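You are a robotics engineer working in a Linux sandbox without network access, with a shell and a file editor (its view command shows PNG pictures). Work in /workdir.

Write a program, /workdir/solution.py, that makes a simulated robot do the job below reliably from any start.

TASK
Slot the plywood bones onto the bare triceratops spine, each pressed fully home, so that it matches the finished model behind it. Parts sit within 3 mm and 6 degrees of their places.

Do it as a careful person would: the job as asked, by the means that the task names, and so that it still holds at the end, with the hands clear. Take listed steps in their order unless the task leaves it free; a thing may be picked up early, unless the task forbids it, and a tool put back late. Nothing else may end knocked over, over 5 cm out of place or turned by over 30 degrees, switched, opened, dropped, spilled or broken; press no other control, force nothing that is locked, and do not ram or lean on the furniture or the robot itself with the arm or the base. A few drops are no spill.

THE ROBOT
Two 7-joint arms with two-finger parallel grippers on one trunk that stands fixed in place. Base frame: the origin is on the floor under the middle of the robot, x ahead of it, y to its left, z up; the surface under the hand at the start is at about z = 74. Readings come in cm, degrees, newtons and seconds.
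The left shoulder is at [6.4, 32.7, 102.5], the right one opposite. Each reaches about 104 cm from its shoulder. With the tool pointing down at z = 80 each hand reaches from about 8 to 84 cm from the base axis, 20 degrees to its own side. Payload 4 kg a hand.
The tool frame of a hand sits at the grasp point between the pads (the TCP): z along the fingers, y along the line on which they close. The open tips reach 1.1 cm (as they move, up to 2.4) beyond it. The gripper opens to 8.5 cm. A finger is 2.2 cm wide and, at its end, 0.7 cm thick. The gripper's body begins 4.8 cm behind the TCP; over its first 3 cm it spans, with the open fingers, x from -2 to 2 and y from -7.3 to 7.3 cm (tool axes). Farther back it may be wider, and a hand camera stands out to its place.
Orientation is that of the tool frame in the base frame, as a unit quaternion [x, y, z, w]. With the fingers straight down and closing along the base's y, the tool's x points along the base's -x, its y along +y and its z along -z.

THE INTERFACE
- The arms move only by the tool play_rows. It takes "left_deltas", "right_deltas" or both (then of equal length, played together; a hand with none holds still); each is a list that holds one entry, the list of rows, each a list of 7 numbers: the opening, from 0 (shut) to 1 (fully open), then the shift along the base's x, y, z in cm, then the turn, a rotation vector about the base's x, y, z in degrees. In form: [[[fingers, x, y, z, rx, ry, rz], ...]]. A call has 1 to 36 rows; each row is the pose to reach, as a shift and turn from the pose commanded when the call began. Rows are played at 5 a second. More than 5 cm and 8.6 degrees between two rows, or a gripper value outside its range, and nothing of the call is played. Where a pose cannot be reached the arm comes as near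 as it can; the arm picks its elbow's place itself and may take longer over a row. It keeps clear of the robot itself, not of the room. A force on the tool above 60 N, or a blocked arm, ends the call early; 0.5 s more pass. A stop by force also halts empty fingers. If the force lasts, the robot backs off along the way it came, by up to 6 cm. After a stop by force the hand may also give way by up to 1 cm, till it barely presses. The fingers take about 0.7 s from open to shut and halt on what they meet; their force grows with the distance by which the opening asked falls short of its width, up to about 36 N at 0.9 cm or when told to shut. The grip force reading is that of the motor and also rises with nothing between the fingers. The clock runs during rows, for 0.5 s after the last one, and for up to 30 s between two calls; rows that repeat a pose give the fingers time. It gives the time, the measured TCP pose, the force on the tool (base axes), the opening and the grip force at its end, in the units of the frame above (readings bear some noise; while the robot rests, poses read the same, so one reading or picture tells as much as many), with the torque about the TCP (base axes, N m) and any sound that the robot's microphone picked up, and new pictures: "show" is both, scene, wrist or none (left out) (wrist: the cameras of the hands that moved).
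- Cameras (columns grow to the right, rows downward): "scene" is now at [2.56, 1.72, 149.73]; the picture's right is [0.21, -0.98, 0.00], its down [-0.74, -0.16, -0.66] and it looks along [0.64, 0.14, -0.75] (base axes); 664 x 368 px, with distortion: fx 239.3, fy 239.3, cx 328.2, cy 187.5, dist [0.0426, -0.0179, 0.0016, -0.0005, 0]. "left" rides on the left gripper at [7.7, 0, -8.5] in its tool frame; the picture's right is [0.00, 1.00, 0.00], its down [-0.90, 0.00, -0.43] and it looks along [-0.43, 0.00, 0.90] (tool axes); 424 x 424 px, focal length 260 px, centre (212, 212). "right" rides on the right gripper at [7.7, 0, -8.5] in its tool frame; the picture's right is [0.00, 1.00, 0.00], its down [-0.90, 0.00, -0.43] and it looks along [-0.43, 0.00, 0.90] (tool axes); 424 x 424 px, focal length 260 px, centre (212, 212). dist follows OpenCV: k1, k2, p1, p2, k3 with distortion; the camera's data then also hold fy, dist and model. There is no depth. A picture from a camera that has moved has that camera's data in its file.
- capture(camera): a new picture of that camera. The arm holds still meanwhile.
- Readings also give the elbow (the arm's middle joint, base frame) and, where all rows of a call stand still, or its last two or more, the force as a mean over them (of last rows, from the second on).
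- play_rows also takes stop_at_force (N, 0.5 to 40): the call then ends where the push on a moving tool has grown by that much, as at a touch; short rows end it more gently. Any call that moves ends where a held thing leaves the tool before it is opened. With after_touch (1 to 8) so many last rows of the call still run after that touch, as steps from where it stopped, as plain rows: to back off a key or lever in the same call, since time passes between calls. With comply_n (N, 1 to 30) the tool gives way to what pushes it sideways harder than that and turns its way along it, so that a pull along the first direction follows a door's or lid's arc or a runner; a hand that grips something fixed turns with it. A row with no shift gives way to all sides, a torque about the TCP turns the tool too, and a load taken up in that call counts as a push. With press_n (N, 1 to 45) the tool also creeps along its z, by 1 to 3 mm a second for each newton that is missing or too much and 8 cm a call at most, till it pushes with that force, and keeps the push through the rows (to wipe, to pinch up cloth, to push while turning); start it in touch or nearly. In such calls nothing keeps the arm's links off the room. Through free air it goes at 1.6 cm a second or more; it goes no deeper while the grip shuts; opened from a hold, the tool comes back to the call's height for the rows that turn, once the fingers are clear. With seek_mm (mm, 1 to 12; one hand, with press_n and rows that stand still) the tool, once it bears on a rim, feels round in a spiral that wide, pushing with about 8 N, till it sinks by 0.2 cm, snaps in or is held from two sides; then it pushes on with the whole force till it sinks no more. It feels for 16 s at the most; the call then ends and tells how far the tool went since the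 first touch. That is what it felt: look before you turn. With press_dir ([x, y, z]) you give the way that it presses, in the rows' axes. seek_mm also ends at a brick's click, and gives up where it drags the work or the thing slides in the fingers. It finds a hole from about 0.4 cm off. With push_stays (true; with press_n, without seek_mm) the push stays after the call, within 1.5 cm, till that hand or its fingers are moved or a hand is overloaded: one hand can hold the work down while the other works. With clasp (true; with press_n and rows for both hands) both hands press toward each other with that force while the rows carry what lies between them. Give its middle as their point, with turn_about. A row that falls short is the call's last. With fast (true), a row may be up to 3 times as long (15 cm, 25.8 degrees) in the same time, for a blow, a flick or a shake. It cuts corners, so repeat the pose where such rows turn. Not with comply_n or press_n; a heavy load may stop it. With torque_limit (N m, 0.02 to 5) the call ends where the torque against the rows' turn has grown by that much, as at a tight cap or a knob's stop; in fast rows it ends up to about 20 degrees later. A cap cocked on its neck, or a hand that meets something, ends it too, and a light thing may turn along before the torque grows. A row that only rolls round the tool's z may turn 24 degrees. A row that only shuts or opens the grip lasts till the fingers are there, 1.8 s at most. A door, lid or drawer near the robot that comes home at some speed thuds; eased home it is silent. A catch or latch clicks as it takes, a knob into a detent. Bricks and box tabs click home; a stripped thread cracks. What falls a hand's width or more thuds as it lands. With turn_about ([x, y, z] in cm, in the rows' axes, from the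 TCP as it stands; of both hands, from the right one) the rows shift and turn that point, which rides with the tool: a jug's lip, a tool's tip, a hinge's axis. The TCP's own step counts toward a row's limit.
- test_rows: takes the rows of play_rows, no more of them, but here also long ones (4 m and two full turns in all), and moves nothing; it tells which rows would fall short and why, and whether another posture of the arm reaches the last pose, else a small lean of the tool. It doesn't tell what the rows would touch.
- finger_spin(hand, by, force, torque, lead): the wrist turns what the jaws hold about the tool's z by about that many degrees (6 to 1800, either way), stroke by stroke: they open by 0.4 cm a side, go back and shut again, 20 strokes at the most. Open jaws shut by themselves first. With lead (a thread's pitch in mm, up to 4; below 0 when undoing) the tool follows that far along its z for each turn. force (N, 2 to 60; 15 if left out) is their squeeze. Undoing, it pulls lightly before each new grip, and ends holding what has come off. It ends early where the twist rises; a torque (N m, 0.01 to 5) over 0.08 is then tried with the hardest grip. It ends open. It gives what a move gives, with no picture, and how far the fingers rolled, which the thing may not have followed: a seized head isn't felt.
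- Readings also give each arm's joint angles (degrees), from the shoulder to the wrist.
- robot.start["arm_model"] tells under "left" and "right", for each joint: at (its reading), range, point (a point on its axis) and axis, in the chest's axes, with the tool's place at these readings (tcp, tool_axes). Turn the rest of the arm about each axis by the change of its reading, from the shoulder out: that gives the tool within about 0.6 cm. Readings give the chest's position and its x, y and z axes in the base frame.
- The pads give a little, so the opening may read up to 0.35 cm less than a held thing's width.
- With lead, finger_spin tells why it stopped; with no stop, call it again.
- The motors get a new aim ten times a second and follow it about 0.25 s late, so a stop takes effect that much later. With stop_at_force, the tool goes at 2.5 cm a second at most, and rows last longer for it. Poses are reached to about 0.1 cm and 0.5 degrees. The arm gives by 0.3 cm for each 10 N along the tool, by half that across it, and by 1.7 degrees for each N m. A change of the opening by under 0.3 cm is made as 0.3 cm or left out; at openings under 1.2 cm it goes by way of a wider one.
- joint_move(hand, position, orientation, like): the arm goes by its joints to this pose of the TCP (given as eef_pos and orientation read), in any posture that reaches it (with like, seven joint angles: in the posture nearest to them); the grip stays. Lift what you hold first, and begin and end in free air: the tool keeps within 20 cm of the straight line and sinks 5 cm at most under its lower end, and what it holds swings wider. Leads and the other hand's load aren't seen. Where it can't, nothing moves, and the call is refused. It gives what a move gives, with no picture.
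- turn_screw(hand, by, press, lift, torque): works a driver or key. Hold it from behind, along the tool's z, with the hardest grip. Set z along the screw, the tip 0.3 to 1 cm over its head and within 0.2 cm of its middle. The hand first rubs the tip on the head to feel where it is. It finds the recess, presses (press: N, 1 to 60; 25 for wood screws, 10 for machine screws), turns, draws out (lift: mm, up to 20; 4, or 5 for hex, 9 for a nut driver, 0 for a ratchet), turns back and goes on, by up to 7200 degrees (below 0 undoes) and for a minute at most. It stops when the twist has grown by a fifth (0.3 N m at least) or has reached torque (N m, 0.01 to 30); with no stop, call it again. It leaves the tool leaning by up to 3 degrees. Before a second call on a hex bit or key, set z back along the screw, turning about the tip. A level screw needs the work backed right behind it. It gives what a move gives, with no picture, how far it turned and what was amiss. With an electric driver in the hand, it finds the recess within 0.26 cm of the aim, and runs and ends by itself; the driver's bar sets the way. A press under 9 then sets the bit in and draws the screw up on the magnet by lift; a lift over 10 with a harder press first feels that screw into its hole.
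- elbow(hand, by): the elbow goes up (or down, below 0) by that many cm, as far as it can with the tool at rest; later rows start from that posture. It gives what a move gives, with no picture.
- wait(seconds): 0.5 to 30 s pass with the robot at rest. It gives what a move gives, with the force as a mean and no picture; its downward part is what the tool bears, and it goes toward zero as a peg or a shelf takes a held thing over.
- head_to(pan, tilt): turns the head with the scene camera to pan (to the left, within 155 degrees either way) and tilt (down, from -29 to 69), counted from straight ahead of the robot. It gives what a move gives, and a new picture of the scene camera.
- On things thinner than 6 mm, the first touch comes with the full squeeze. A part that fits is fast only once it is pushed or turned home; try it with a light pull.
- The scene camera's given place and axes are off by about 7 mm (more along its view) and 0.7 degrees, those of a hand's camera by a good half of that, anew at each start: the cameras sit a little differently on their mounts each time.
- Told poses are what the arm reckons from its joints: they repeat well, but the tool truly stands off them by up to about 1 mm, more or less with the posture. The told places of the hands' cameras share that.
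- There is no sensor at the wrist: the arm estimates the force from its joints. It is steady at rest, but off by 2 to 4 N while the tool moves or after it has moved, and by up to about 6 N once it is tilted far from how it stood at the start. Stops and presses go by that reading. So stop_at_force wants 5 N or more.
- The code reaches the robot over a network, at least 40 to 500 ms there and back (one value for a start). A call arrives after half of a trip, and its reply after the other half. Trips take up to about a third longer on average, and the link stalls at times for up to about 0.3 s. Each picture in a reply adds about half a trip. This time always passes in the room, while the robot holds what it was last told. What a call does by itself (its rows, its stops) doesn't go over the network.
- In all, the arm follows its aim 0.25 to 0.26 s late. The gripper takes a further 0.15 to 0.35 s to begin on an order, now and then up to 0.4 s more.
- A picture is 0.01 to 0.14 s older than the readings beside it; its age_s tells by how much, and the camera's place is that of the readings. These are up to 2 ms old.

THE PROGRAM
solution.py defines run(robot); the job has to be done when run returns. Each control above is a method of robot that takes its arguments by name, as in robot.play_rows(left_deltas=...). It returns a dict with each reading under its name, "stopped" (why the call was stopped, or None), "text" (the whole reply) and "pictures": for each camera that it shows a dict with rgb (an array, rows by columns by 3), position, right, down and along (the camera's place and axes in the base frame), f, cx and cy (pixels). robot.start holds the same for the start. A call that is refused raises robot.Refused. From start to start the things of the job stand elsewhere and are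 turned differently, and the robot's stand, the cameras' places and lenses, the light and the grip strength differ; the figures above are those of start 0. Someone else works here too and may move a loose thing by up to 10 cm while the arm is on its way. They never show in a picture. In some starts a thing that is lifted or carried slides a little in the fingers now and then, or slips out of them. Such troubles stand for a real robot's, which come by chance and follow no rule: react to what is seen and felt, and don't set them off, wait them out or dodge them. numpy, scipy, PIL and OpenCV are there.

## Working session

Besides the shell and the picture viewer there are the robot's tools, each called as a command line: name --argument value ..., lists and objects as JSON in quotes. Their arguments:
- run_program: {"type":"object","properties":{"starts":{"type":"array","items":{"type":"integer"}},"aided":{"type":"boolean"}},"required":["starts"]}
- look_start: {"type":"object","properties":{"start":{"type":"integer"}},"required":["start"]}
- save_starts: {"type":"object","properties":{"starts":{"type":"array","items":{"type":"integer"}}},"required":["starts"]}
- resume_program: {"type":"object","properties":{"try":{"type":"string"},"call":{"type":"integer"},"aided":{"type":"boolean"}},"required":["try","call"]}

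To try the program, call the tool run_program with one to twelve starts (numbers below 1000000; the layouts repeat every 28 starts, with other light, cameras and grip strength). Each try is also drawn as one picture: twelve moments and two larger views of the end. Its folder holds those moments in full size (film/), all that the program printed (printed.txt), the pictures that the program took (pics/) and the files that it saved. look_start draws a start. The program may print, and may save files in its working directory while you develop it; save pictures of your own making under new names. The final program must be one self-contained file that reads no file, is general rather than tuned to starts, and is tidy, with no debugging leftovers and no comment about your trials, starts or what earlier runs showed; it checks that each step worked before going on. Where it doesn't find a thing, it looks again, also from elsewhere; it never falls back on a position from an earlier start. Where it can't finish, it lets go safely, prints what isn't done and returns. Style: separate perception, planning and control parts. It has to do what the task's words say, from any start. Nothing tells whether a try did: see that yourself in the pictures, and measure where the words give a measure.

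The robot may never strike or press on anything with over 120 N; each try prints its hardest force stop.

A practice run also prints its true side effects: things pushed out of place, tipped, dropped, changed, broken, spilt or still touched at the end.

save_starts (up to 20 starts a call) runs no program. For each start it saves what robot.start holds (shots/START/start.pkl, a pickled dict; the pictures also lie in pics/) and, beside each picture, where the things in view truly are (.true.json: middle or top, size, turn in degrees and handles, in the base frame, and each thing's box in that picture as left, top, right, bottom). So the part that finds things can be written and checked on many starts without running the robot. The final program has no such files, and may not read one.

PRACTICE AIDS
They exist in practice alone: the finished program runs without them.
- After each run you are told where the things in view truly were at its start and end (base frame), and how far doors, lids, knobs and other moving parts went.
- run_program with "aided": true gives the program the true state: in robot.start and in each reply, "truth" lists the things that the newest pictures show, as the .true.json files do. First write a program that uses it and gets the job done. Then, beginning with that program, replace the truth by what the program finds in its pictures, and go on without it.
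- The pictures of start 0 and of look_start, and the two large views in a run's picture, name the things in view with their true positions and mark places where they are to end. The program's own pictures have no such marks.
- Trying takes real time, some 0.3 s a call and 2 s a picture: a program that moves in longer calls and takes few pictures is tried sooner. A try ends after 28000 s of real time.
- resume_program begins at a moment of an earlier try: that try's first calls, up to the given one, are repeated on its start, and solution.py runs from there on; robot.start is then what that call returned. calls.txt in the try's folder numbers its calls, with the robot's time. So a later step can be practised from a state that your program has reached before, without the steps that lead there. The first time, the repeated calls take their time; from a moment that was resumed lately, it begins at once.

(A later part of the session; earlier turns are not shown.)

```bash
cd /workdir && cat src/00_head.py src/10_geometry.py src/20_kit.py src/25_hand.py
```

```text
"""Slots the plywood bones of a triceratops kit onto its spine, as the finished model shows them.

Lengths are in cm, angles in degrees and forces in newtons. Poses are 4 x 4 matrices.
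"""
import copy
import functools
import itertools
import operator

import cv2
import numpy as np
from scipy.ndimage import gaussian_filter, map_coordinates
from scipy.spatial import ConvexHull, cKDTree
from scipy.spatial.transform import Rotation

HANDS = ("left", "right")
UP = np.array([0.0, 0.0, 1.0])
by_first = operator.itemgetter(0)


class Trouble(Exception):
    """Something did not work; it may on another attempt."""


class Stuck(Trouble):
    """Something did not work, and another attempt would not help for now."""
# ======================================================================================
# Geometry
# ======================================================================================

def pose(position=(0, 0, 0), axes=None, yaw=0.0):
    result = np.eye(4)
    result[:3, :3] = turn(UP * yaw) if axes is None else axes
    result[:3, 3] = position
    return result


def turn(vector):
    return cv2.Rodrigues(np.radians(np.asarray(vector, float)))[0]


def turn_vector(axes):
    return Rotation.from_matrix(axes).as_rotvec(degrees=True)


def inverse(frame):
    return pose(-frame[:3, :3].T @ frame[:3, 3], frame[:3, :3].T)


def transform(frame, points):
    return np.asarray(points, float) @ frame[:3, :3].T + frame[:3, 3]


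def shifted(frame, shift):
    return pose(frame[:3, 3] + shift, frame[:3, :3])


def turned_about(frame, vector, pivot):
    axes = turn(vector)
    return pose(pivot - axes @ pivot, axes) @ frame


def deviation(a, b):
    """Shift and rotation vector that lead from pose a to pose b, in the axes of a."""
    step = inverse(a) @ b
    return np.r_[step[:3, 3], turn_vector(step[:3, :3])]


def separation(a, b):
    """Distance and angle between two poses."""
    step = deviation(a, b)
    return np.linalg.norm(step[:3]), np.linalg.norm(step[3:])


def unit(vector):
    return vector / max(np.linalg.norm(vector), 1e-9)


def wrapped(angle):
    return (angle + 180) % 360 - 180


def bearing(vector):
    return np.degrees(np.arctan2(vector[1], vector[0]))


class Link:
    """One pose in a chain of poses; a fit may adjust it."""

    def __init__(self, value=None):
        self.pose = np.eye(4) if value is None else np.array(value, float)


def composed(chain):
    result = np.eye(4)
    for link in chain:
        result = result @ link.pose
    return result


DOT_SPACING = 0.15


class Plate:
    """An outline in the x-z plane with a thickness along y."""

    def __init__(self, outline, thickness, colour, rim="rim"):
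        corners = np.array(outline, float)
        following = np.roll(corners, -1, 0)
        if np.sum(corners[:, 0] * following[:, 1] - corners[:, 1] * following[:, 0]) < 0:
            corners = corners[::-1]
        self.outline, self.thickness, self.colour, self.rim = corners, thickness, colour, rim
        sides = np.roll(corners, -1, 0) - corners
        lengths = np.linalg.norm(sides, axis=1)
        count = len(corners)
        first, second = np.arange(count), (np.arange(count) + 1) % count
        self.points = np.vstack([np.insert(corners, 1, y, 1) for y in (-thickness / 2, thickness / 2)])
        self.quads = np.c_[first, second, second + count, first + count]
        self.normals = np.vstack([np.c_[sides[:, 1], 0 * lengths, -sides[:, 0]] / lengths[:, None],
                                  [0, -1, 0], [0, 1, 0]])
        self.anchors = np.r_[first, 0, count]
        self.low, self.high = self.points.min(0), self.points.max(0)
        self.middle = (self.low + self.high) / 2
        spacing = 0.25 if thickness < 1 else 0.7
        self.border = np.vstack([np.linspace(a, a + side, int(length / spacing) + 1, endpoint=False)
                                 for a, side, length in zip(corners, sides, lengths)])
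        levels = np.linspace(-thickness / 2, thickness / 2, int(thickness / spacing) + 2)
        face = self.inner_points(2 * spacing)
        self.cloud = np.vstack([np.insert(self.border, 1, y, 1) for y in levels]
                               + [np.insert(face, 1, y, 1) for y in levels[[0, -1]]])

    def dots(self):
        """A fine grid over the plate's middle plane."""
        return np.insert(np.array([p for p in self.grid(DOT_SPACING) if self.depth(p) > 0]), 1, 0, 1)

    def depth_map(self):
        xs, zs = (np.arange(self.low[i] - 1, self.high[i] + 1, 0.1) for i in (0, 2))
        return np.array([[self.depth((x, z)) for z in zs] for x in xs])

    def distances(self, points):
        """How far points lie outside the plate; exact within a centimetre of it."""
        cells = np.round((points[..., ::2] - self.low[::2] + 1) / 0.1).astype(int)
        cells = cells.clip(0, np.array(self.depth_map.shape) - 1)
        return np.maximum(-self.depth_map[cells[..., 0], cells[..., 1]], np.abs(points[..., 1]) - self.thickness / 2)

    def depth(self, point):
        """How far a point (x, z) lies inside the outline."""
        return cv2.pointPolygonTest(self.outline.astype(np.float32), (float(point[0]), float(point[1])), True)

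    def grid(self, spacing, margin=0.0):
        xs, zs = (np.arange(self.low[i] - margin + spacing / 2, self.high[i] + margin, spacing) for i in (0, 2))
        return np.array(list(itertools.product(xs, zs))).reshape(-1, 2)

    def inner_points(self, spacing):
        return np.array([p for p in self.grid(spacing) if self.depth(p) > 0.1]).reshape(-1, 2)


def block(length, width, height, colour):
    return Plate([(-length / 2, 0), (length / 2, 0), (length / 2, height), (-length / 2, height)],
                 width, colour, colour)


def mirrored(half):
    """A whole outline from the half that runs from the middle line back to it."""
    return half + [(-x, z) for x, z in half[-2:0:-1]]
# ======================================================================================
# The kit: shapes of its pieces, how they stand in their holders and how they join
# ======================================================================================

TABLE_HEIGHT = 74.0
PLINTH_HEIGHT = 9.0
PLY = 0.6
HOLDER_FLOOR = 0.7
HOLDER_DEPTH = 1.1
JOINT_OVERLAP = 2.3


def bone(slot_top, flank, colour):
    """A symmetric bone: the slot at its middle, one flank, and the tab on top."""
    slot = [(0, slot_top + 0.05), (0.33, slot_top + 0.05), (0.33, slot_top - 0.77), (0.48, slot_top - 1.03)]
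    tab = [(0.78, slot_top + 1.72), (0.69, slot_top + 3.12), (0, slot_top + 3.31)]
    return Plate(mirrored(slot + flank + tab), PLY, colour)


GIRDLE = [(1.24, 0.93), (2.21, 0.02), (4.5, 0.02), (4.5, 2.0), (3.95, 2.0), (3.83, 1.7), (3.83, 0.99),
          (3.18, 0.99), (3.18, 1.72), (3.05, 2.0), (2.6, 2.0)]
SHAPES = {
    "hip bone": bone(2.0, GIRDLE + [(1.89, 3.43)], "brown"),
    "shoulder bone": bone(2.0, GIRDLE + [(1.26, 3.45)], "yellow"),
    "short rib": bone(2.2, [(0.85, 1.29), (1.16, 1.53), (1.41, 1.36), (1.45, 0.89), (1.32, 0.44), (1.1, 0.18),
                            (1.21, 0), (1.67, 0), (2.02, 0.5), (2.26, 1.26), (2.23, 2.2), (2.01, 2.91),
                            (1.51, 3.46)], "pale"),
    "middle rib": bone(3.6, [(0.88, 2.72), (1.46, 2.93), (1.72, 2.72), (1.86, 1.97), (1.8, 0.99), (1.52, 0.16),
                             (1.62, 0), (2.08, 0), (2.35, 0.7), (2.62, 1.65), (2.66, 2.7), (2.6, 3.5),
                             (2.36, 4.22), (1.93, 4.67)], "pale"),
    "long rib": bone(5.2, [(0.99, 4.36), (1.62, 4.53), (1.94, 4.31), (2.12, 3.5), (2.15, 1.99), (2.02, 0.87),
                           (1.81, 0.18), (1.92, 0), (2.38, 0), (2.64, 0.9), (2.89, 2.18), (2.97, 3.77),
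                           (2.89, 4.93), (2.61, 5.76), (2.19, 6.22)], "pale"),
    "frill": Plate(mirrored([(0, 1.15), (0.33, 1.15), (0.33, 0.27), (0.46, 0), (1.38, 0), (2.58, 1.28), (2.49, 2.18),
                             (2.98, 2.9), (2.5, 3.61), (2.59, 4.5), (1.82, 4.87), (1.51, 5.66), (0.67, 5.61),
                             (0, 6.08)]), PLY, "orange"),
    "foreleg": Plate([(-2.25, 6.09), (-1.43, 5.96), (-1.27, 6.23), (-1.27, 7.2), (-0.61, 7.2), (-0.61, 6.22),
                      (-0.5, 6.0), (-0.29, 5.97), (-0.43, 3.31), (-0.06, 1.32), (-0.34, 0), (2.27, 0), (2.16, 0.51),
                      (1.1, 1.01), (1.04, 3.38), (1.44, 5.76), (1.25, 7.24), (1.03, 8.18), (0.5, 8.87),
                      (-0.36, 9.15), (-1.22, 9.04), (-1.91, 8.53), (-2.29, 7.71)], PLY, "blue"),
    "hind leg": Plate([(2.35, 6.41), (2.45, 7.88), (2.17, 8.83), (1.44, 9.48), (0.32, 9.82), (-0.88, 9.6),
                       (-1.65, 9.05), (-2.08, 8.13), (-2.34, 6.26), (-1.95, 3.53), (-2.35, 1.04), (-2.49, -0.05),
                       (0.39, -0.05), (0.36, 0.35), (-0.91, 0.86), (-0.3, 3.62), (0.33, 6.36), (0.44, 6.36),
                       (0.55, 6.62), (0.55, 7.67), (1.22, 7.67), (1.22, 6.6), (1.35, 6.32)], PLY, "green"),
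}
RIBS = ("short rib", "middle rib", "long rib")
SCALLOP = 30  # the degrees from one point of the frill's rim to the next

# Where (x, z) each piece meets the floor of the slot that takes it, and those floors.
SLOT_ENDS = {"hip bone": (0, 2.0), "shoulder bone": (0, 2.0), "short rib": (0, 2.2), "middle rib": (0, 3.6),
             "long rib": (0, 5.2), "frill": (0, 1.1), "foreleg": (-0.94, 7.17), "hind leg": (0.89, 7.64)}
SPINE_SLOTS = [(-7.0, 11.48), (-4.2, 11.57), (-1.4, 11.56), (1.4, 11.27), (4.2, 10.98), (7.6, 10.19)]
LEG_SLOT = (3.5, 1.05)
CARRIERS = {"hind leg": ("hip bone", 0), "foreleg": ("shoulder bone", 4)}


def spine_outline():
    back = np.array([(-16.3, 7.96), (-12.6, 10.32), (-10.53, 11.59), (-9.09, 12.3), (-7.5, 12.58), (-5.51, 12.72),
                     (-2.75, 12.79), (0, 12.66), (2.76, 12.33), (5.93, 11.75), (8.1, 11.34)])
    corners = [tuple(p) for p in back if min(abs(p[0] - x) for x, _ in SPINE_SLOTS) > 0.55]
    for (x, floor), side in itertools.product(SPINE_SLOTS, (-1, 1)):
        top = np.interp(x + side * 0.48, *back.T)
        corners += [(x + side * 0.48, top), (x + side * 0.321, top - 0.27), (x + side * 0.32, floor - 0.02)]
    head = [(9.63, 11.48), (10.31, 11.88), (13.05, 13.56), (13.17, 13.47), (11.02, 10.96), (12.63, 9.97),
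            (13.85, 11.1), (13.74, 9.35), (14.94, 8.15), (14.83, 6.94), (13.89, 7.65), (12.35, 7.65), (13.91, 6.98),
            (13.42, 6.45), (10.19, 6.95), (9.05, 8.3), (8.23, 8.83)]
    belly = [(5.36, 9.47), (2.67, 9.92), (-0.08, 10.26), (-2.57, 10.39), (-5.59, 10.29), (-8.07, 10.08),
             (-10.16, 9.64), (-12.58, 8.71), (-16.27, 7.52)]
    return sorted(corners) + head + belly


BASE_OFFSET = -0.5
POST = block(0.44, 0.44, 7.4, "brown")
STAND = [(block(30, 14, 2.6, "wood"), (BASE_OFFSET, 0, 0)), (Plate(spine_outline(), PLY, "pale"), (0, 0, 0)),
         (POST, (-5.6, 0, 2.6)), (POST, (2.8, 0, 2.6))]
BOARDS = {"bone holder": [(block(19, 11.6, 1.8, "wood"), (0, 0, 0))],
          "leg holder": [(block(16, 7.8, 1.8, "wood"), (0, 0, 0))],
          "spine": STAND, "finished model": STAND}
STOCK = {"bone holder": [("hip bone", 4.0, 4.4), ("shoulder bone", 4.0, 0), ("frill", 4.5, -4.4),
                         ("long rib", -5.5, 4.4), ("middle rib", -4.8, 0), ("short rib", -4.8, -4.4)],
         "leg holder": [("hind leg", 4, 2.5), ("hind leg", -4, 2.5), ("foreleg", 4, -2.5), ("foreleg", -4, -2.5)]}


def slot_end(kind):
    x, z = SLOT_ENDS[kind]
    return np.array([x, 0, z], float)


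def seat_on_spine(kind, slot):
    """The pose, in the spine's frame, of a bone that is home in that slot."""
    x, floor = SPINE_SLOTS[slot]
    return pose((x, 0, floor), yaw=90) @ pose(-slot_end(kind))


def seat_of_leg(kind, side):
    """The pose, in the spine's frame, of a leg that is home on that side."""
    carrier = seat_on_spine(*CARRIERS[kind])
    return pose(transform(carrier, (side * LEG_SLOT[0], 0, LEG_SLOT[1])) - slot_end(kind))


def seats(ribs):
    """Every piece's kind and seat, in an order that leaves the fingers room."""
    return ([(kind, seat_on_spine(kind, slot)) for kind, slot in CARRIERS.values()]
            + [(kind, seat_of_leg(kind, side)) for kind in CARRIERS for side in (1, -1)]
            + [(kind, seat_on_spine(kind, slot)) for kind, slot in [*zip(ribs, (1, 2, 3)), ("frill", 5)]])


def equivalents(kind, frame):
    """The poses in which a piece looks the same as at this one."""
    return [frame] if kind in CARRIERS else [frame, frame @ pose(yaw=180)]


class Body:
    """A plate that hangs on a chain of links."""

    def __init__(self, plate, chain):
        self.plate, self.chain = plate, chain

    @property
    def pose(self):
        return composed(self.chain)

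    @property
    def middle(self):
        return transform(self.pose, self.plate.middle)

    def distances(self, points):
        """How far points lie outside the box around the plate."""
        local = transform(inverse(self.pose), points)
        return np.maximum(self.plate.low - local, local - self.plate.high).max(-1)


class Piece(Body):
    """A bone or leg. Its last link is its pose in whatever carries it."""

    def __init__(self, kind, carrier, frame):
        super().__init__(SHAPES[kind], [])
        self.kind, self.link, self.carrier, self.seat = kind, Link(), None, None
        self.first_place = Body(self.plate, [carrier.link, Link(frame)])
        self.put(carrier, frame)

    def put(self, carrier, frame):
        self.carrier, self.link.pose = carrier, np.array(frame)
        self.chain = [carrier.link, self.link]

    def pass_to(self, carrier):
        """Leaves the piece where it is, with another carrier and no plan for its seat."""
        self.put(carrier, inverse(carrier.link.pose) @ self.pose)
        self.seat = None


class Board:
    """A holder, a stand or the table, with what is fixed to it.

    It is found when its place is roughly known, and measured once a hand's camera has seen it. A holder is upset if
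    its pieces are not seen to stand in their slots.
    """

    def __init__(self, name, height=TABLE_HEIGHT):
        self.name, self.height, self.link = name, height, Link()
        self.found = self.measured = self.upset = False
        self.slid_from, self.not_at = None, []
        self.fixed = [Body(plate, [self.link, Link(pose(at))]) for plate, at in BOARDS.get(name, [])]

    @property
    def origin(self):
        """Where it belongs, even after the robot has slid it."""
        return self.link.pose if self.slid_from is None else self.slid_from

    def level(self):
        now = self.link.pose
        self.link.pose = pose((now[0, 3], now[1, 3], self.height), yaw=bearing(now[:, 0]))


class World:
    """What the robot believes to be where. A lost piece is carried by nowhere, at its last known pose."""

    def __init__(self):
        self.table, self.nowhere, self.table_top = Board("table"), Board("nowhere"), None
        self.table.found = True
        self.holders = [Board(name) for name in STOCK]
        self.spine = Board("spine")
        self.model = Board("finished model", TABLE_HEIGHT + PLINTH_HEIGHT)
        self.boards = [*self.holders, self.spine, self.model]
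        self.plinth = Body(block(29, 37, PLINTH_HEIGHT, "grey"),
                           [self.model.link, Link(pose((BASE_OFFSET, 0, -PLINTH_HEIGHT), yaw=115))])
        self.pieces = [Piece(kind, holder, pose((x, y, HOLDER_FLOOR)))
                       for holder in self.holders for kind, x, y in STOCK[holder.name]]
        self.dress_model(RIBS)

    def dress_model(self, ribs):
        self.model.fixed[len(STAND):] = [Piece(kind, self.model, seat) for kind, seat in seats(ribs)]

    def inside_table(self, points):
        """How far points lie within the edges of the table."""
        sides = ConvexHull(self.table_top).equations
        return -(points[..., :2] @ sides[:, :2].T + sides[:, 2]).max(-1)

    def ground(self):
        """The solid blocks on the table."""
        return [self.plinth] + [board.fixed[0] for board in self.boards]

    def above_ground(self, points):
        """How far points lie outside the table and the blocks on it."""
        return np.min([points[..., 2] - TABLE_HEIGHT] + [body.distances(points) for body in self.ground()], 0)

    def on(self, carrier):
        return [piece for piece in self.pieces if piece.carrier is carrier]

    def group(self, board):
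        return board.fixed + self.on(board)

    def intact(self, board):
        """What can be counted on to be seen of a board."""
        return board.fixed if board.upset else self.group(board)

    def bodies(self):
        fixed = [body for board in self.boards if board.found for body in board.fixed]
        return [self.plinth] * self.model.found + fixed + [piece for piece in self.pieces if piece.carrier.found]
# ======================================================================================
# The hand's shape
# ======================================================================================

FULL_GAP = 8.5
CAMERA_PLACE = np.array([7.68, 0, -8.45])
CAMERA_AXES = turn((0, -25.47, 0)) @ turn((0, 0, 90))
CAMERA = pose(CAMERA_PLACE, CAMERA_AXES)
READING_NOISE = np.array([0.15, 0.15, 0.12])


def camera_on_tool(tool, camera):
    """Where a hand's camera is told to sit on the tool: at its usual place, unless the told poses clearly differ."""
    shift = deviation(tool @ CAMERA, camera)[:3]
    return CAMERA @ pose(shift * (np.abs(shift) > READING_NOISE))


def tip_reach(gap):
    """How far the fingertips stand out beyond the TCP."""
    return np.sqrt(5.715 ** 2 - (gap / 2 - 0.49) ** 2) - 3.27


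class HandShape:
    """The gripper at some opening, as prisms along the tool's x."""

    def __init__(self, gap):
        pad, tip = gap / 2, tip_reach(gap)
        knuckle = np.interp(gap, (0, FULL_GAP), (6.1, 6.9)), np.interp(gap, (0, FULL_GAP), (-6.3, -8.9))

        def box(y0, y1, z0, z1):
            return [(y0, z0), (y1, z0), (y1, z1), (y0, z1)]

        finger = [(1.1, box(pad, pad + 0.7, tip - 3.8, tip)),
                  (1.0, box(pad + 0.1, pad + 1.3, tip - 4.4, tip - 0.6)),
                  (1.4, [(pad + 0.1, tip - 5.2), (pad + 3.1, tip - 5.8), (pad + 2.9, tip - 4.5), (pad + 0.1, tip - 3.8)]),
                  (1.4, [(pad + 1.5, tip - 5.6), (knuckle[0] - 1.2, knuckle[1] - 1.2), knuckle, (pad + 3.0, tip - 4.6)]),
                  (1.9, [(0.6, -8.0), (2.0, -8.0), (pad + 1.5, tip - 5.3), (pad + 0.1, tip - 5.3)])]
        prisms = [(-w, w, [(side * y, z) for y, z in corners][::side]) for w, corners in finger for side in (1, -1)]
        prisms += [(-2.0, 2.0, box(-knuckle[0], knuckle[0], -9.5, knuckle[1])), (-2.0, 2.0, box(-3.2, 3.2, -9, -5.7))]
        self.seen_by_own_camera = len(prisms)
        prisms += [(-3.8, 3.8, box(-4.3, 4.3, -14, -7.8)), (-4.6, 4.6, box(-4.6, 4.6, -31, -14)),
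                   (-5.4, 10.2, box(-2.3, 2.3, -12.2, -7.4)), (0, 8.2, box(-5, 5, -17.5, -12.5))]
        self.corners = np.array([[(x, y, z) for x in (x0, x1) for y, z in profile] for x0, x1, profile in prisms])
        profiles = self.corners[:, :4]
        sides = np.cross(np.roll(profiles, -1, 1) - profiles, (1, 0, 0))
        ends = np.broadcast_to([(-1.0, 0, 0), (1.0, 0, 0)], (len(prisms), 2, 3))
        self.normals = np.concatenate([sides / np.linalg.norm(sides, axis=2, keepdims=True), ends], 1)
        self.offsets = (self.normals * self.corners[:, [0, 1, 2, 3, 0, 4]]).sum(2)

    def cloud(self):
        """Points along the edges."""
        pairs = [pair for i in range(4) for pair in ((i, (i + 1) % 4), (i + 4, (i + 1) % 4 + 4), (i, i + 4))]
        return np.vstack([np.linspace(a, b, int(np.linalg.norm(b - a) / (0.5 - 0.08 * min(a[2], b[2], 0))) + 2)
                          for corners in self.corners for a, b in corners[pairs]])

    def clearance(self, tool, points):
        """The least distance from the hand at this pose to the points."""
        local = transform(inverse(tool), points).reshape(-1, 3)
        local = local[(local[:, 2] < 6) & (np.abs(local[:, 1]) < 11) & (np.abs(local[:, 0] - 2.5) < 11)]
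        if not len(local):
            return 3.0
        beyond = (local @ self.normals.reshape(-1, 3).T).reshape(len(local), -1, 6) - self.offsets
        return min(beyond.max(2).min(), 3.0)

    def lowest(self, tool):
        return transform(tool, self.corners)[..., 2].min()


def hand_shape(gap):
    return HAND_SHAPES(round(max(float(gap), PLY), 1))


HAND_SHAPES = functools.cache(HandShape)
```

```bash
cd /workdir && cat src/30_perception.py src/35_estimation.py
```

```text
# ======================================================================================
# Perception: draw the kit as it is believed to stand and compare that with pictures
# ======================================================================================

FINE = 3
FACES = 5
TOP_FACE, FLAT_FACE = 2, 4
WIDE_STEPS = (12, 9, 6, 4, 3, 2, 2)
# Each colour as (log red/green, log blue/green), counted from the colour of the table.
TINTS = {"grey": (0, 0), "wood": (0.23, -0.35), "rim": (0.35, -0.45), "brown": (0.4, -0.45), "pale": (0.04, -0.19),
         "yellow": (0.22, -1.0), "orange": (0.5, -0.72), "green": (-0.38, -0.6), "blue": (-0.52, 0.44)}


def camera_pose(picture):
    axes = np.array([picture["right"], picture["down"], picture["along"]]).T
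    return pose(picture["position"], Rotation.from_matrix(axes).as_matrix())


class View:
    """A picture, the camera that took it, and a mask of the pixels that count.

    The camera's pose is the told one, then the error of its mount, then this view's own error.
    """

    def __init__(self, picture, mount):
        self.focal = float(picture["f"])
        self.centre = np.array([picture["cx"], picture["cy"]]) - 0.5
        rgb = np.asarray(picture["rgb"])
        if picture.get("dist") is not None:
            lens = np.array([[self.focal, 0, self.centre[0]], [0, picture.get("fy", self.focal), self.centre[1]],
                             [0, 0, 1]])
            plain = lens.copy()
            plain[1, 1] = self.focal
            rgb = cv2.undistort(rgb, lens, np.asarray(picture["dist"], float), None, plain)
        self.rgb = rgb.astype(np.float32)
        self.slack = Link()
        self.chain = [Link(camera_pose(picture)), mount, self.slack]
        self.mask = np.zeros(rgb.shape[:2], np.uint8)
        self.mask[4:-4, 4:-4] = 1

    @property
    def pose(self):
        return composed(self.chain)

    def project(self, points):
        seen = transform(inverse(self.pose), points)
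        return seen[..., :2] / np.maximum(seen[..., 2:], 1e-3) * self.focal + self.centre

    def sample(self, image, points):
        at = self.project(points).clip(-1e4, 1e4).astype(np.float32)
        return cv2.remap(image, at[..., 0], at[..., 1], cv2.INTER_LINEAR)

    def shows(self, point):
        at = self.project(point)
        return bool(np.all((at > 15) & (at < np.array(self.mask.shape[::-1]) - 15))
                    and self.around(point, 3).mask.mean() > 0.3)

    def hide(self, solids, margin):
        """Masks convex solids, each given by its corners."""
        covered = np.zeros_like(self.mask)
        for corners in solids:
            if transform(inverse(self.pose), corners)[:, 2].min() > 0.5:
                cv2.fillConvexPoly(covered, cv2.convexHull(self.project(corners).astype(np.int32)), 1)
        self.mask[cv2.dilate(covered, np.ones((2 * margin + 1,) * 2, np.uint8)) > 0] = 0

    def around(self, point, radius):
        """The part of the view that shows a ball."""
        part, middle = copy.copy(self), self.project(point)
        reach = radius * self.focal / np.linalg.norm(point - self.pose[:3, 3]) + 12
        size = np.array(self.mask.shape[::-1])
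        x0, y0 = np.clip(middle - reach, 0, size - 20).astype(int)
        x1, y1 = np.clip(middle + reach, 20, size).astype(int)
        part.rgb, part.centre = self.rgb[y0:y1, x0:x1].copy(), self.centre - (x0, y0)
        part.mask = np.pad(self.mask[y0 + 4:y1 - 4, x0 + 4:x1 - 4], 4)
        return part

    def shade(self):
        """Each pixel as (log red/green, log blue/green, log brightness), counted from the table's."""
        logs = np.log(cv2.GaussianBlur(self.rgb, (0, 0), 0.8) + 3)
        shade = np.dstack([logs[..., [0, 2]] - logs[..., [1]], logs[..., 1]])
        area = np.stack(np.broadcast_arrays(np.arange(38.0, 88)[:, None], np.arange(-50.0, 50), TABLE_HEIGHT), -1)
        table = self.sample(shade, area)[self.sample(self.mask.astype(np.float32), area) > 0.99]
        if len(table) < 30:
            table = shade.reshape(-1, 3)
        warmth = table[:, 0] - table[:, 1]
        return shade - np.median(table[warmth <= np.quantile(warmth, 0.5)], 0)

    def likeness(self, colour):
        """How much each pixel looks like that colour: 1 or -1, and 0 where masked."""
        aim, tint = np.array(TINTS[colour], np.float32), self.shade[..., :2]
        strength = np.clip(tint @ aim / max(aim @ aim, 1e-6), 0.65, 1.4)
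        miss = np.linalg.norm(tint - strength[..., None] * aim, axis=2) / (0.09 + 0.09 * np.linalg.norm(aim))
        alike = 1 / (1 + miss ** 4)
        if colour == "pale":
            alike *= np.clip(self.shade[..., 2] / 0.2 + 0.5, 0, 1)
        return ((2 * alike - 1) * self.mask).astype(np.float32)


def render(view, bodies):
    """Which face of which body shows at each fine pixel (0 for none), and 1 / its depth."""
    size = np.array(view.rgb.shape[1::-1]) * FINE
    nearness, labels = np.zeros(size[::-1], np.float32), np.zeros(size[::-1], np.uint8)
    focal, centre, to_camera = view.focal * FINE, (view.centre + 0.5) * FINE - 0.5, inverse(view.pose)
    for index, body in enumerate(bodies):
        plate, frame = body.plate, to_camera @ body.pose
        points = transform(frame, plate.points)
        if points[:, 2].min() < 1:
            continue
        pixels = points[:, :2] / points[:, 2:] * focal + centre
        low = np.maximum(np.floor(pixels.min(0)), 0).astype(int)
        high = np.minimum(np.ceil(pixels.max(0)) + 1, size).astype(int)
        if (high <= low).any():
            continue
        count, normals = len(plate.quads), plate.normals @ frame[:3, :3].T
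        offsets = (normals * points[plate.anchors]).sum(1)
        faces = np.full((high - low)[::-1], count + 2, np.uint8)
        corners = np.round((pixels - low) * 16).astype(np.int32)
        for face in np.argsort(-np.linalg.norm(points[plate.quads].mean(1), axis=1)):
            if offsets[face] < 0:
                cv2.fillConvexPoly(faces, corners[plate.quads[face]], int(face), 8, 4)
        for side in (0, 1):
            if offsets[count + side] < 0:
                cv2.fillPoly(faces, [corners[side * count:(side + 1) * count]], count + side, 8, 4)

        def per_face(values, dtype=np.float32):
            return cv2.LUT(faces, np.resize(np.append(values, 0), 256).astype(dtype))

        planes, near = normals / np.minimum(offsets, -1e-3)[:, None], 1 / points[:, 2]
        x, y = (((np.arange(low[i], high[i]) - centre[i]) / focal).astype(np.float32) for i in (0, 1))
        here = np.clip(per_face(planes[:, 0]) * x + per_face(planes[:, 1]) * y[:, None] + per_face(planes[:, 2]),
                       per_face(np.r_[near[plate.quads].min(1), [near.min()] * 2]),
                       per_face(np.r_[near[plate.quads].max(1), [near.max()] * 2]))
        kinds = np.r_[np.arange(count) * (plate.colour == "wood"), FLAT_FACE, FLAT_FACE]
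        window = np.s_[low[1]:high[1], low[0]:high[0]]
        in_front = here > nearness[window]
        np.copyto(nearness[window], here, where=in_front)
        np.copyto(labels[window], per_face(kinds + 1 + FACES * index, np.uint8), where=in_front)
    return labels, nearness


def paint(view, bodies, labels, span):
    """The rendered faces in the colours that the picture has there.

    While the poses are rough, narrow faces take their colour from the boards' tops instead.
    """
    height, width = view.mask.shape
    painted = np.zeros_like(view.rgb)
    tops = [FACES * index + 1 + TOP_FACE for index, body in enumerate(bodies) if body.plate.colour == "wood"]
    on_top = np.isin(labels[1::FINE, 1::FINE], tops) & (view.mask > 0)
    wood = np.median(view.rgb[on_top], 0) if on_top.sum() > 50 else np.array([200.0, 150.0, 90.0])
    for label in np.flatnonzero(np.bincount(labels[::FINE, ::FINE].ravel())):
        area = cv2.compare(labels, int(label), cv2.CMP_EQ)
        x, y, w, h = cv2.boundingRect(area)
        x0, y0 = max(x // FINE - 3, 0), max(y // FINE - 3, 0)
        x1, y1 = min((x + w) // FINE + 4, width), min((y + h) // FINE + 4, height)
        cover = cv2.resize(area[y0 * FINE:y1 * FINE, x0 * FINE:x1 * FINE], (x1 - x0, y1 - y0),
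                           interpolation=cv2.INTER_AREA)
        cover = cv2.GaussianBlur(cover.astype(np.float32) / 255, (0, 0), 0.7)[..., None]
        window = np.s_[y0:y1, x0:x1]
        is_board = label and bodies[(label - 1) // FACES].plate.colour == "wood"
        if span > 20 and is_board and label not in tops:
            colour = wood * 0.75
        elif span > 20 and not is_board and label % FACES:
            colour = wood * (0.6, 0.48, 0.45)
        else:
            weight = cover ** 8 * view.mask[window][..., None] + 1e-9
            weighted = view.rgb[window] * weight
            mean = weighted.sum((0, 1)) / weight.sum()
            colour = (cv2.blur(weighted, (span, span)) + 0.02 * mean) / (cv2.blur(weight, (span, span)) + 0.02)[..., None]
        painted[window] += cover * colour
    return painted


class Edges:
    """Points on the edges of one body, and where one view shows each along its normal."""

    def __init__(self, view, body, points, normals, aims, weights):
        self.view, self.body, self.normals, self.aims, self.weights = view, body, normals, aims, weights
        self.points = transform(inverse(body.pose), points)

    def misses(self):
        return (self.view.project(transform(self.body.pose, self.points)) * self.normals).sum(1) - self.aims

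    def agreement(self):
        return self.weights * np.exp(-(self.misses() / 0.9) ** 2)

    def gradients(self, columns):
        """How the misses change with the links that have a place among the columns."""
        points, camera = transform(self.body.pose, self.points), self.view.pose
        seen = transform(inverse(camera), points)
        slope = np.c_[self.normals, -(self.normals * seen[:, :2] / seen[:, 2:]).sum(1)] * self.view.focal / seen[:, 2:]
        slope = slope @ camera[:3, :3].T
        result = np.zeros((len(points), len(columns), 6))
        for sign, chain in ((1, self.body.chain), (-1, self.view.chain)):
            for depth, link in enumerate(chain):
                if link in columns:
                    frame = composed(chain[:depth + 1])
                    twist = np.radians(np.cross(points - frame[:3, 3], slope))
                    result[:, columns[link]] += sign * np.c_[slope @ frame[:3, :3], twist @ frame[:3, :3]]
        return result.reshape(len(points), -1)


def match(view, bodies, reach):
    """Looks for each drawn edge in the picture, up to that many pixels to either side."""
    labels, nearness = render(view, bodies)
    drawn = paint(view, bodies, labels, 6 * reach + 1)
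    coarse, square = labels[1::FINE, 1::FINE], np.ones((3, 3), np.uint8)
    gx, gy = (cv2.Sobel(drawn, cv2.CV_32F, *order) / 8 for order in ((1, 0), (0, 1)))
    xx, xy, yy = (gx * gx).sum(2), (gx * gy).sum(2), (gy * gy).sum(2)
    steepness = np.sqrt(xx + yy)
    ys, xs = np.nonzero((cv2.dilate(coarse, square) != cv2.erode(coarse, square)) & (view.mask > 0) & (steepness > 3))
    if len(xs) < 10:
        return []
    angle = 0.5 * np.arctan2(2 * xy[ys, xs], (xx - yy)[ys, xs])
    pixels, normals = np.c_[xs, ys], np.c_[np.cos(angle), np.sin(angle)]

    def across(image, offsets):
        at = (pixels[:, None] + normals[:, None] * np.asarray(offsets)[:, None]).astype(np.float32)
        return cv2.remap(image, at[..., 0], at[..., 1], cv2.INTER_LINEAR, borderMode=cv2.BORDER_REPLICATE)

    before, at_edge, after = across(steepness, (-1, 0, 1)).T
    crest = (at_edge >= before) & (at_edge > after)
    if not crest.any():
        return []
    pixels, normals = pixels[crest], normals[crest]
    stride, half = max(0.5, reach / 6), 5
    steps = round(reach / stride)
    soft = [cv2.GaussianBlur(image, (0, 0), stride) if stride > 0.5 else image for image in (drawn, view.rgb)]
    wanted = across(soft[0], np.arange(-half, half + 1) * stride)
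    wanted -= wanted.mean(1, keepdims=True)
    seen = across(soft[1], np.arange(-half - steps, half + steps + 1) * stride)
    seen = np.lib.stride_tricks.sliding_window_view(seen, 2 * half + 1, axis=1)
    seen = seen - seen.mean(-1, keepdims=True)
    wanted_power, seen_power = (wanted ** 2).sum((1, 2))[:, None] + 1, (seen ** 2).sum((2, 3)) + 1
    gain = np.clip(np.sqrt(seen_power / wanted_power), 0.6, 1.7)
    scores = 2 * np.einsum("nsck,nkc->ns", seen, wanted) / (seen_power / gain + wanted_power * gain)
    rows, best = np.arange(len(scores)), scores.argmax(1)
    within = (best > 0) & (best < 2 * steps)
    best = best.clip(1, 2 * steps - 1)
    left, peak, right = (scores[rows, best + i] for i in (-1, 0, 1))
    shifts = stride * (best - steps + np.clip(0.5 * (right - left) / np.maximum(2 * peak - left - right, 1e-6), -0.5, 0.5))
    power = np.minimum(wanted_power[:, 0], seen_power[rows, best])
    weights = within * np.clip((peak - 0.7) / 0.25, 0, 1) * power / (power + 2000)

    around = np.array(list(itertools.product(range(-4, 5, 2), repeat=2)))
    fine = (pixels[:, None] * FINE + 1 + around).clip(0, np.array(labels.shape[::-1]) - 1)
    nearest = fine[rows, nearness[fine[..., 1], fine[..., 0]].argmax(1)]
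    owners = (labels[nearest[:, 1], nearest[:, 0]].astype(int) - 1) // FACES
    depths = 1 / np.maximum(nearness[nearest[:, 1], nearest[:, 0]], 1e-3)
    points = transform(view.pose, np.c_[(pixels - view.centre) / view.focal, np.ones(len(rows))] * depths[:, None])
    aims = (pixels * normals).sum(1) + shifts
    return [Edges(view, body, *(values[owners == index] for values in (points, normals, aims, weights)))
            for index, body in enumerate(bodies) if (owners == index).any()]


def fit(scenes, freedom, reaches):
    """Adjusts links so that the bodies of each (view, bodies) lie on their edges in the picture.

    freedom gives for each link how far it may be off: three shifts and three turns.
    """
    columns = {link: index for index, link in enumerate(freedom)}
    before = [link.pose.copy() for link in freedom]
    firmness = 1 / np.concatenate([np.maximum(spread, 1e-3) for spread in freedom.values()]) ** 2
    found = []
    for reach in reaches:
        found = [edges for view, bodies in scenes for edges in match(view, bodies, reach)]
        for _ in range(4):
            normal = np.diag(firmness)
            pull = np.concatenate([deviation(old, link.pose) for old, link in zip(before, freedom)]) * firmness
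            for edges in found:
                misses, gradients = edges.misses(), edges.gradients(columns)
                weights = 0.1 * edges.weights / (1 + (misses / (0.25 * reach)) ** 2) ** 2
                normal += gradients.T @ (gradients * weights[:, None])
                pull += gradients.T @ (weights * misses)
            for link, step in zip(freedom, -np.linalg.solve(normal, pull).reshape(-1, 6)):
                link.pose = link.pose @ pose(step[:3], turn(step[3:]))
    return found


def support(found, bodies, view=None):
    """The share of these bodies' edges that the pictures bear out."""
    values = [edges.agreement() for edges in found if edges.body in bodies and view in (None, edges.view)]
    return sum(value.sum() for value in values) / (sum(len(value) for value in values) + 15)


def colour_samples(bodies, frame):
    """Points that should show a certain colour, as (point in that frame, colour, weight)."""
    groups = {"wood": [], "surround": [], "ply": []}
    for body in bodies:
        plate, to_frame = body.plate, inverse(frame) @ body.pose
        if plate.colour == "wood":
            length, width, height = plate.high
            for x, y in itertools.product(np.linspace(-1, 1, 9) * (length - 0.7), np.linspace(-1, 1, 5) * (width - 0.7)):
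                groups["wood"].append((transform(to_frame, (x, y, height)), "wood"))
            for share, side in itertools.product(np.linspace(-1, 1, 9), (-1, 1)):
                for x, y in ((share * length, side * (width + 1.8)), (side * (length + 1.8), share * width)):
                    groups["surround"].append((transform(to_frame, (x, y, height / 2)), "grey"))
        elif plate is not POST:
            groups["ply"] += [(transform(to_frame, (x, 0, z)), plate.colour) for x, z in plate.inner_points(1.1)]
    groups = [group for group in groups.values() if group]
    return [(point, colour, 1 / len(group) / len(groups)) for group in groups for point, colour in group]


def search(view, samples, height, low, high, step, count=1):
    """The level poses within an area that best explain the colours, as (score, pose)."""
    pad = int(max(np.linalg.norm(point[:2]) for point, _, _ in samples) / step) + 2
    xs, ys = (np.arange(-pad, (high[i] - low[i]) / step + pad + 1) * step + low[i] for i in (0, 1))
    shape = len(xs) - 2 * pad, len(ys) - 2 * pad
    keys = [(round(point[2] / step) * step, colour) for point, colour, _ in samples]
    maps = {colour: view.likeness(colour) for colour in {colour for _, colour in keys}}
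    layers = {(z, colour): view.sample(maps[colour], np.stack(np.broadcast_arrays(xs[:, None], ys, height + z), -1))
              for z, colour in set(keys)}
    points, yaws = np.array([point for point, _, _ in samples]), np.arange(0, 360, 5)
    scores = np.zeros((len(yaws), *shape), np.float32)
    for score, yaw in zip(scores, yaws):
        cells = np.round(transform(pose(yaw=yaw), points)[:, :2] / step).astype(int) + pad
        for (i, j), key, (_, _, weight) in zip(cells, keys, samples):
            score += weight * layers[key][i:i + shape[0], j:j + shape[1]]
    results, apart = [], int(3 / step)
    for _ in range(count):
        k, i, j = np.unravel_index(scores.argmax(), scores.shape)
        results.append((float(scores[k, i, j]), pose((xs[i + pad], ys[j + pad], height), yaw=yaws[k])))
        scores[np.abs(wrapped(yaws - yaws[k])) < 40, max(i - apart, 0):i + apart + 1, max(j - apart, 0):j + apart + 1] = -1
    return results


SURE, FAIR, CLEAR_LEAD = 0.5, 0.38, 0.07
STANDING = (2, 2, 0.06, 0.1, 0.1, 5)
MOUNT_PLAY = (0.4, 0.4, 0.7, 0.5, 0.5, 0.5)
ARM_PLAY = (0.04, 0.04, 0.04, 0.07, 0.07, 0.07)
PAIR_PLAY = (0.12, 0.12, 0.12, 0.15, 0.15, 0.15)
GRIP_PLAY = (0.6, 0.08, 0.6, 0.5, 8, 0.5)
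SEAT_PLAY = (0.05, 0.05, 0.05, 0.7, 0.7, 0.7)
LOOSE_PLAY = (1, 1, 1, 15, 15, 15)
# How a piece may have slid between the pads: along its x and z, and about its normal.
SLIDES = ((0, 0, 0), (0, -1, 0), (0, 0, 14), (0, 0, -14), (1.2, 0, 0), (-1.2, 0, 0), (0, -2, 0), (0, -3, 0))


def best_fit(scenes, freedom, guesses, rate, rivals=1):
    """Fits from one guess ({link: pose}) after another and keeps the best fit. Returns its rating; 0 if none is fair.

    A sure fit yields only to a clearly better one, and ends the search once that many rivals have been tried.
    """
    for view, _ in scenes:
        view.slack.pose = np.eye(4)
    before = {link: link.pose for link in freedom}
    best, kept = FAIR, before
    for tried, guess in enumerate(guesses, 1):
        for link in freedom:
            link.pose = guess.get(link, before[link])
        rating = rate(fit(scenes, freedom, WIDE_STEPS))
        if rating > best + CLEAR_LEAD * (best > SURE):
            best, kept = rating, {link: link.pose for link in freedom}
        for link in freedom:
            link.pose = kept[link]
        if best > SURE and tried >= rivals:
            break
    return 0 if kept is before else best


def board_support(found, group, view=None):
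    """A board counts as seen only if both its wood and its plywood are."""
    return np.sqrt(support(found, group[:1], view) * support(found, group[1:] or group, view))


def table_outline(view):
    """The corners (x, y) of the table's top, from a picture of all of it."""
    xs, ys = np.arange(10.0, 135), np.arange(-95.0, 96)
    grid = np.stack(np.broadcast_arrays(xs[:, None], ys, TABLE_HEIGHT), -1)
    plain = (view.sample(view.likeness("grey"), grid) > 0) & (np.abs(view.sample(view.shade[..., 2], grid)) < 0.55)
    _, parts = cv2.connectedComponents(cv2.morphologyEx(plain.astype(np.uint8), cv2.MORPH_OPEN, np.ones((5, 5))))
    middle = parts[30:75, 60:130]
    rows, columns = np.nonzero(parts == np.bincount(middle[middle > 0], minlength=1).argmax())
    return cv2.convexHull(np.c_[xs[rows], ys[columns]].astype(np.float32))[:, 0]


def can_stand(world, board, place):
    """Whether a pose is on the table, clear of the other boards, and not yet ruled out."""
    if any(separation(place, old)[0] < 6 for old in board.not_at):
        return False
    core = transform(place, 0.8 * board.fixed[0].plate.cloud * (1, 1, 0) + UP)
    return board is world.model or (world.inside_table(place[:3, 3]) > 7 and all(
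        other.fixed[0].distances(core).min() > 0 for other in world.boards if other.found))


def both_ways(world, board, place):
    """A pose of a board and its reverse; first the one that points as the board is believed to."""
    reverse = place @ pose((2 * BASE_OFFSET * (board not in world.holders), 0, 0), yaw=180)
    return sorted((place, reverse), key=lambda way: separation(board.link.pose, way)[1])


def survey(world, view, least):
    """Finds roughly where the boards stand, in a picture of the whole table. least is the lowest score that counts."""
    if world.table_top is None:
        world.table_top = table_outline(view)
    low, high = world.table_top.min(0), world.table_top.max(0)
    for board in [world.spine, *world.holders, world.model]:
        group = world.intact(board)
        if not board.found:
            area = ((high[0] - 40, low[1] + 9), high + (5, -9)) if board is world.model else (low + 7, (88, high[1] - 9))
            for score, place in search(view, colour_samples(group, board.link.pose), board.height, *area, 1.0, 25):
                if score > least and can_stand(world, board, place):
                    board.link.pose = both_ways(world, board, place)[0] if board.measured else place
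                    board.found = True
                    break
        if board.found:
            view.hide([transform(body.pose, body.plate.points) for body in group], 1)


def board_guesses(world, board, view):
    """Where a board was, and then where the colours suggest that it is now.

    A holder that is no longer full looks much the same either way round, so it keeps its way.
    """
    was, group = board.link.pose, world.intact(board)
    samples = colour_samples(group, was)
    yield {board.link: was}
    for _, place in search(view, samples, board.height, was[:2, 3] - 13, was[:2, 3] + 13, 0.5, 3):
        ways = both_ways(world, board, place)
        if board in world.holders:
            ways = [place] if len(group) > len(STOCK[board.name]) else ways[:1]
        yield from ({board.link: way} for way in ways)


def locate(world, board, view, play):
    """Measures where a board stands, if the view shows it. Its edges alone may hide a shift along them."""
    group = world.intact(board)
    board.level()
    was = board.link.pose
    seen = best_fit([(view, group)], {board.link: STANDING, view.slack: play}, board_guesses(world, board, view),
                    lambda found: board_support(found, group), 2 if board in world.holders else 3)
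    board.measured = bool(board.measured or seen)
    if separation(was, board.link.pose)[0] > 2:
        board.slid_from = None
    return seen


def reconciled(mount, sightings):
    """A guess at a camera's shift on its mount, and at the boards' poses, on which all the sightings agree."""
    boards = list(dict.fromkeys(board for _, board, _ in sightings))
    slopes, misses = [0.1 * np.eye(3, 3 + 2 * len(boards))], [np.zeros(3)]
    for view, board, place in sightings:
        camera = composed(view.chain[:2])
        slopes.append(np.hstack([camera[:3, :3]] + [-np.eye(3, 2) * (each is board) for each in boards]))
        misses.append(board.link.pose[:3, 3] - transform(camera @ inverse(view.pose), place[:3, 3]))
    shifts = np.linalg.lstsq(np.vstack(slopes), np.concatenate(misses), rcond=None)[0]
    moved = {board.link: shifted(board.link.pose, (*shift, 0)) for board, shift in zip(boards, shifts[3:].reshape(-1, 2))}
    return {mount: mount.pose @ pose(shifts[:3]), **moved}


def calibrate(world, mount, sightings):
    """Measures a camera's mount from sightings of boards that stood still: (view, board, its pose by that view)."""
    scenes = [(view, world.group(board)) for view, board, _ in sightings]
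    freedom = {mount: MOUNT_PLAY, **{board.link: STANDING for _, board, _ in sightings},
               **{view.slack: ARM_PLAY for view, _ in scenes}}
    return best_fit(scenes, freedom, [{}, reconciled(mount, sightings)],
                    lambda found: min(board_support(found, group, view) for view, group in scenes))


def rib_evidence(world, view):
    """For each order of the ribs, how well the finished model in this view bears it out."""
    evidence = {}
    for ribs in itertools.permutations(RIBS):
        world.dress_model(ribs)
        found = match(view, world.model.fixed, 2)
        evidence[ribs] = sum((edges.agreement() - 0.4).sum() for edges in found)
    return evidence


def slid_guesses(piece):
    return [{piece.link: piece.link.pose @ pose((x, 0, z), turn((0, angle, 0)))} for x, z, angle in SLIDES]


def gauge_spin(world, frill, own, other):
    """The frill's scalloped rim fits at several angles. Finds the one at which its slot fits too."""
    spins = [turned_about(np.eye(4), (0, angle, 0), frill.plate.middle) for angle in SCALLOP * np.array([0, 1, -1, 2, -2])]
    best_fit([(view.around(frill.middle, 8), world.bodies()) for view in (own, other)],
             {frill.link: GRIP_PLAY, other.slack: PAIR_PLAY}, [{frill.link: frill.link.pose @ spin} for spin in spins],
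             lambda found: support(found, [frill]), len(spins))


def gauge(world, piece, own, other):
    """Measures the spine and a piece held over it, with the holding hand's camera and the other's."""
    spine, mounted = world.group(world.spine), world.on(world.spine)
    world.spine.level()
    for bone in mounted:
        bone.link.pose = bone.seat
    freedom = {world.spine.link: STANDING, piece.link: GRIP_PLAY, other.slack: PAIR_PLAY,
               **{bone.link: SEAT_PLAY for bone in mounted}}
    return best_fit([(view, spine + [piece]) for view in (own, other)], freedom, slid_guesses(piece),
                    lambda found: min(board_support(found, spine), 1.2 * support(found, [piece])))


def gauge_held(world, piece, views, by_faces):
    """Measures how a piece lies in a hand. The first view is that hand's own."""
    freedom = {piece.link: GRIP_PLAY if by_faces else LOOSE_PLAY, **{view.slack: PAIR_PLAY for view in views[1:]}}
    return best_fit([(view.around(piece.middle, 8), world.bodies()) for view in views], freedom, slid_guesses(piece),
                    lambda found: support(found, [piece]))


def gauge_seated(world, piece, view):
    """Measures how a released piece sits on the spine."""
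    spine = world.group(world.spine)
    freedom = {world.spine.link: STANDING, piece.link: (0.1, 0.1, 0.6, 1, 4, 1), view.slack: PAIR_PLAY}
    guesses = [{piece.link: shifted(piece.link.pose, UP * height)} for height in (0, 1.2)]
    return best_fit([(view, spine)], freedom, guesses,
                    lambda found: min(board_support(found, spine), 1.2 * support(found, [piece])))
```

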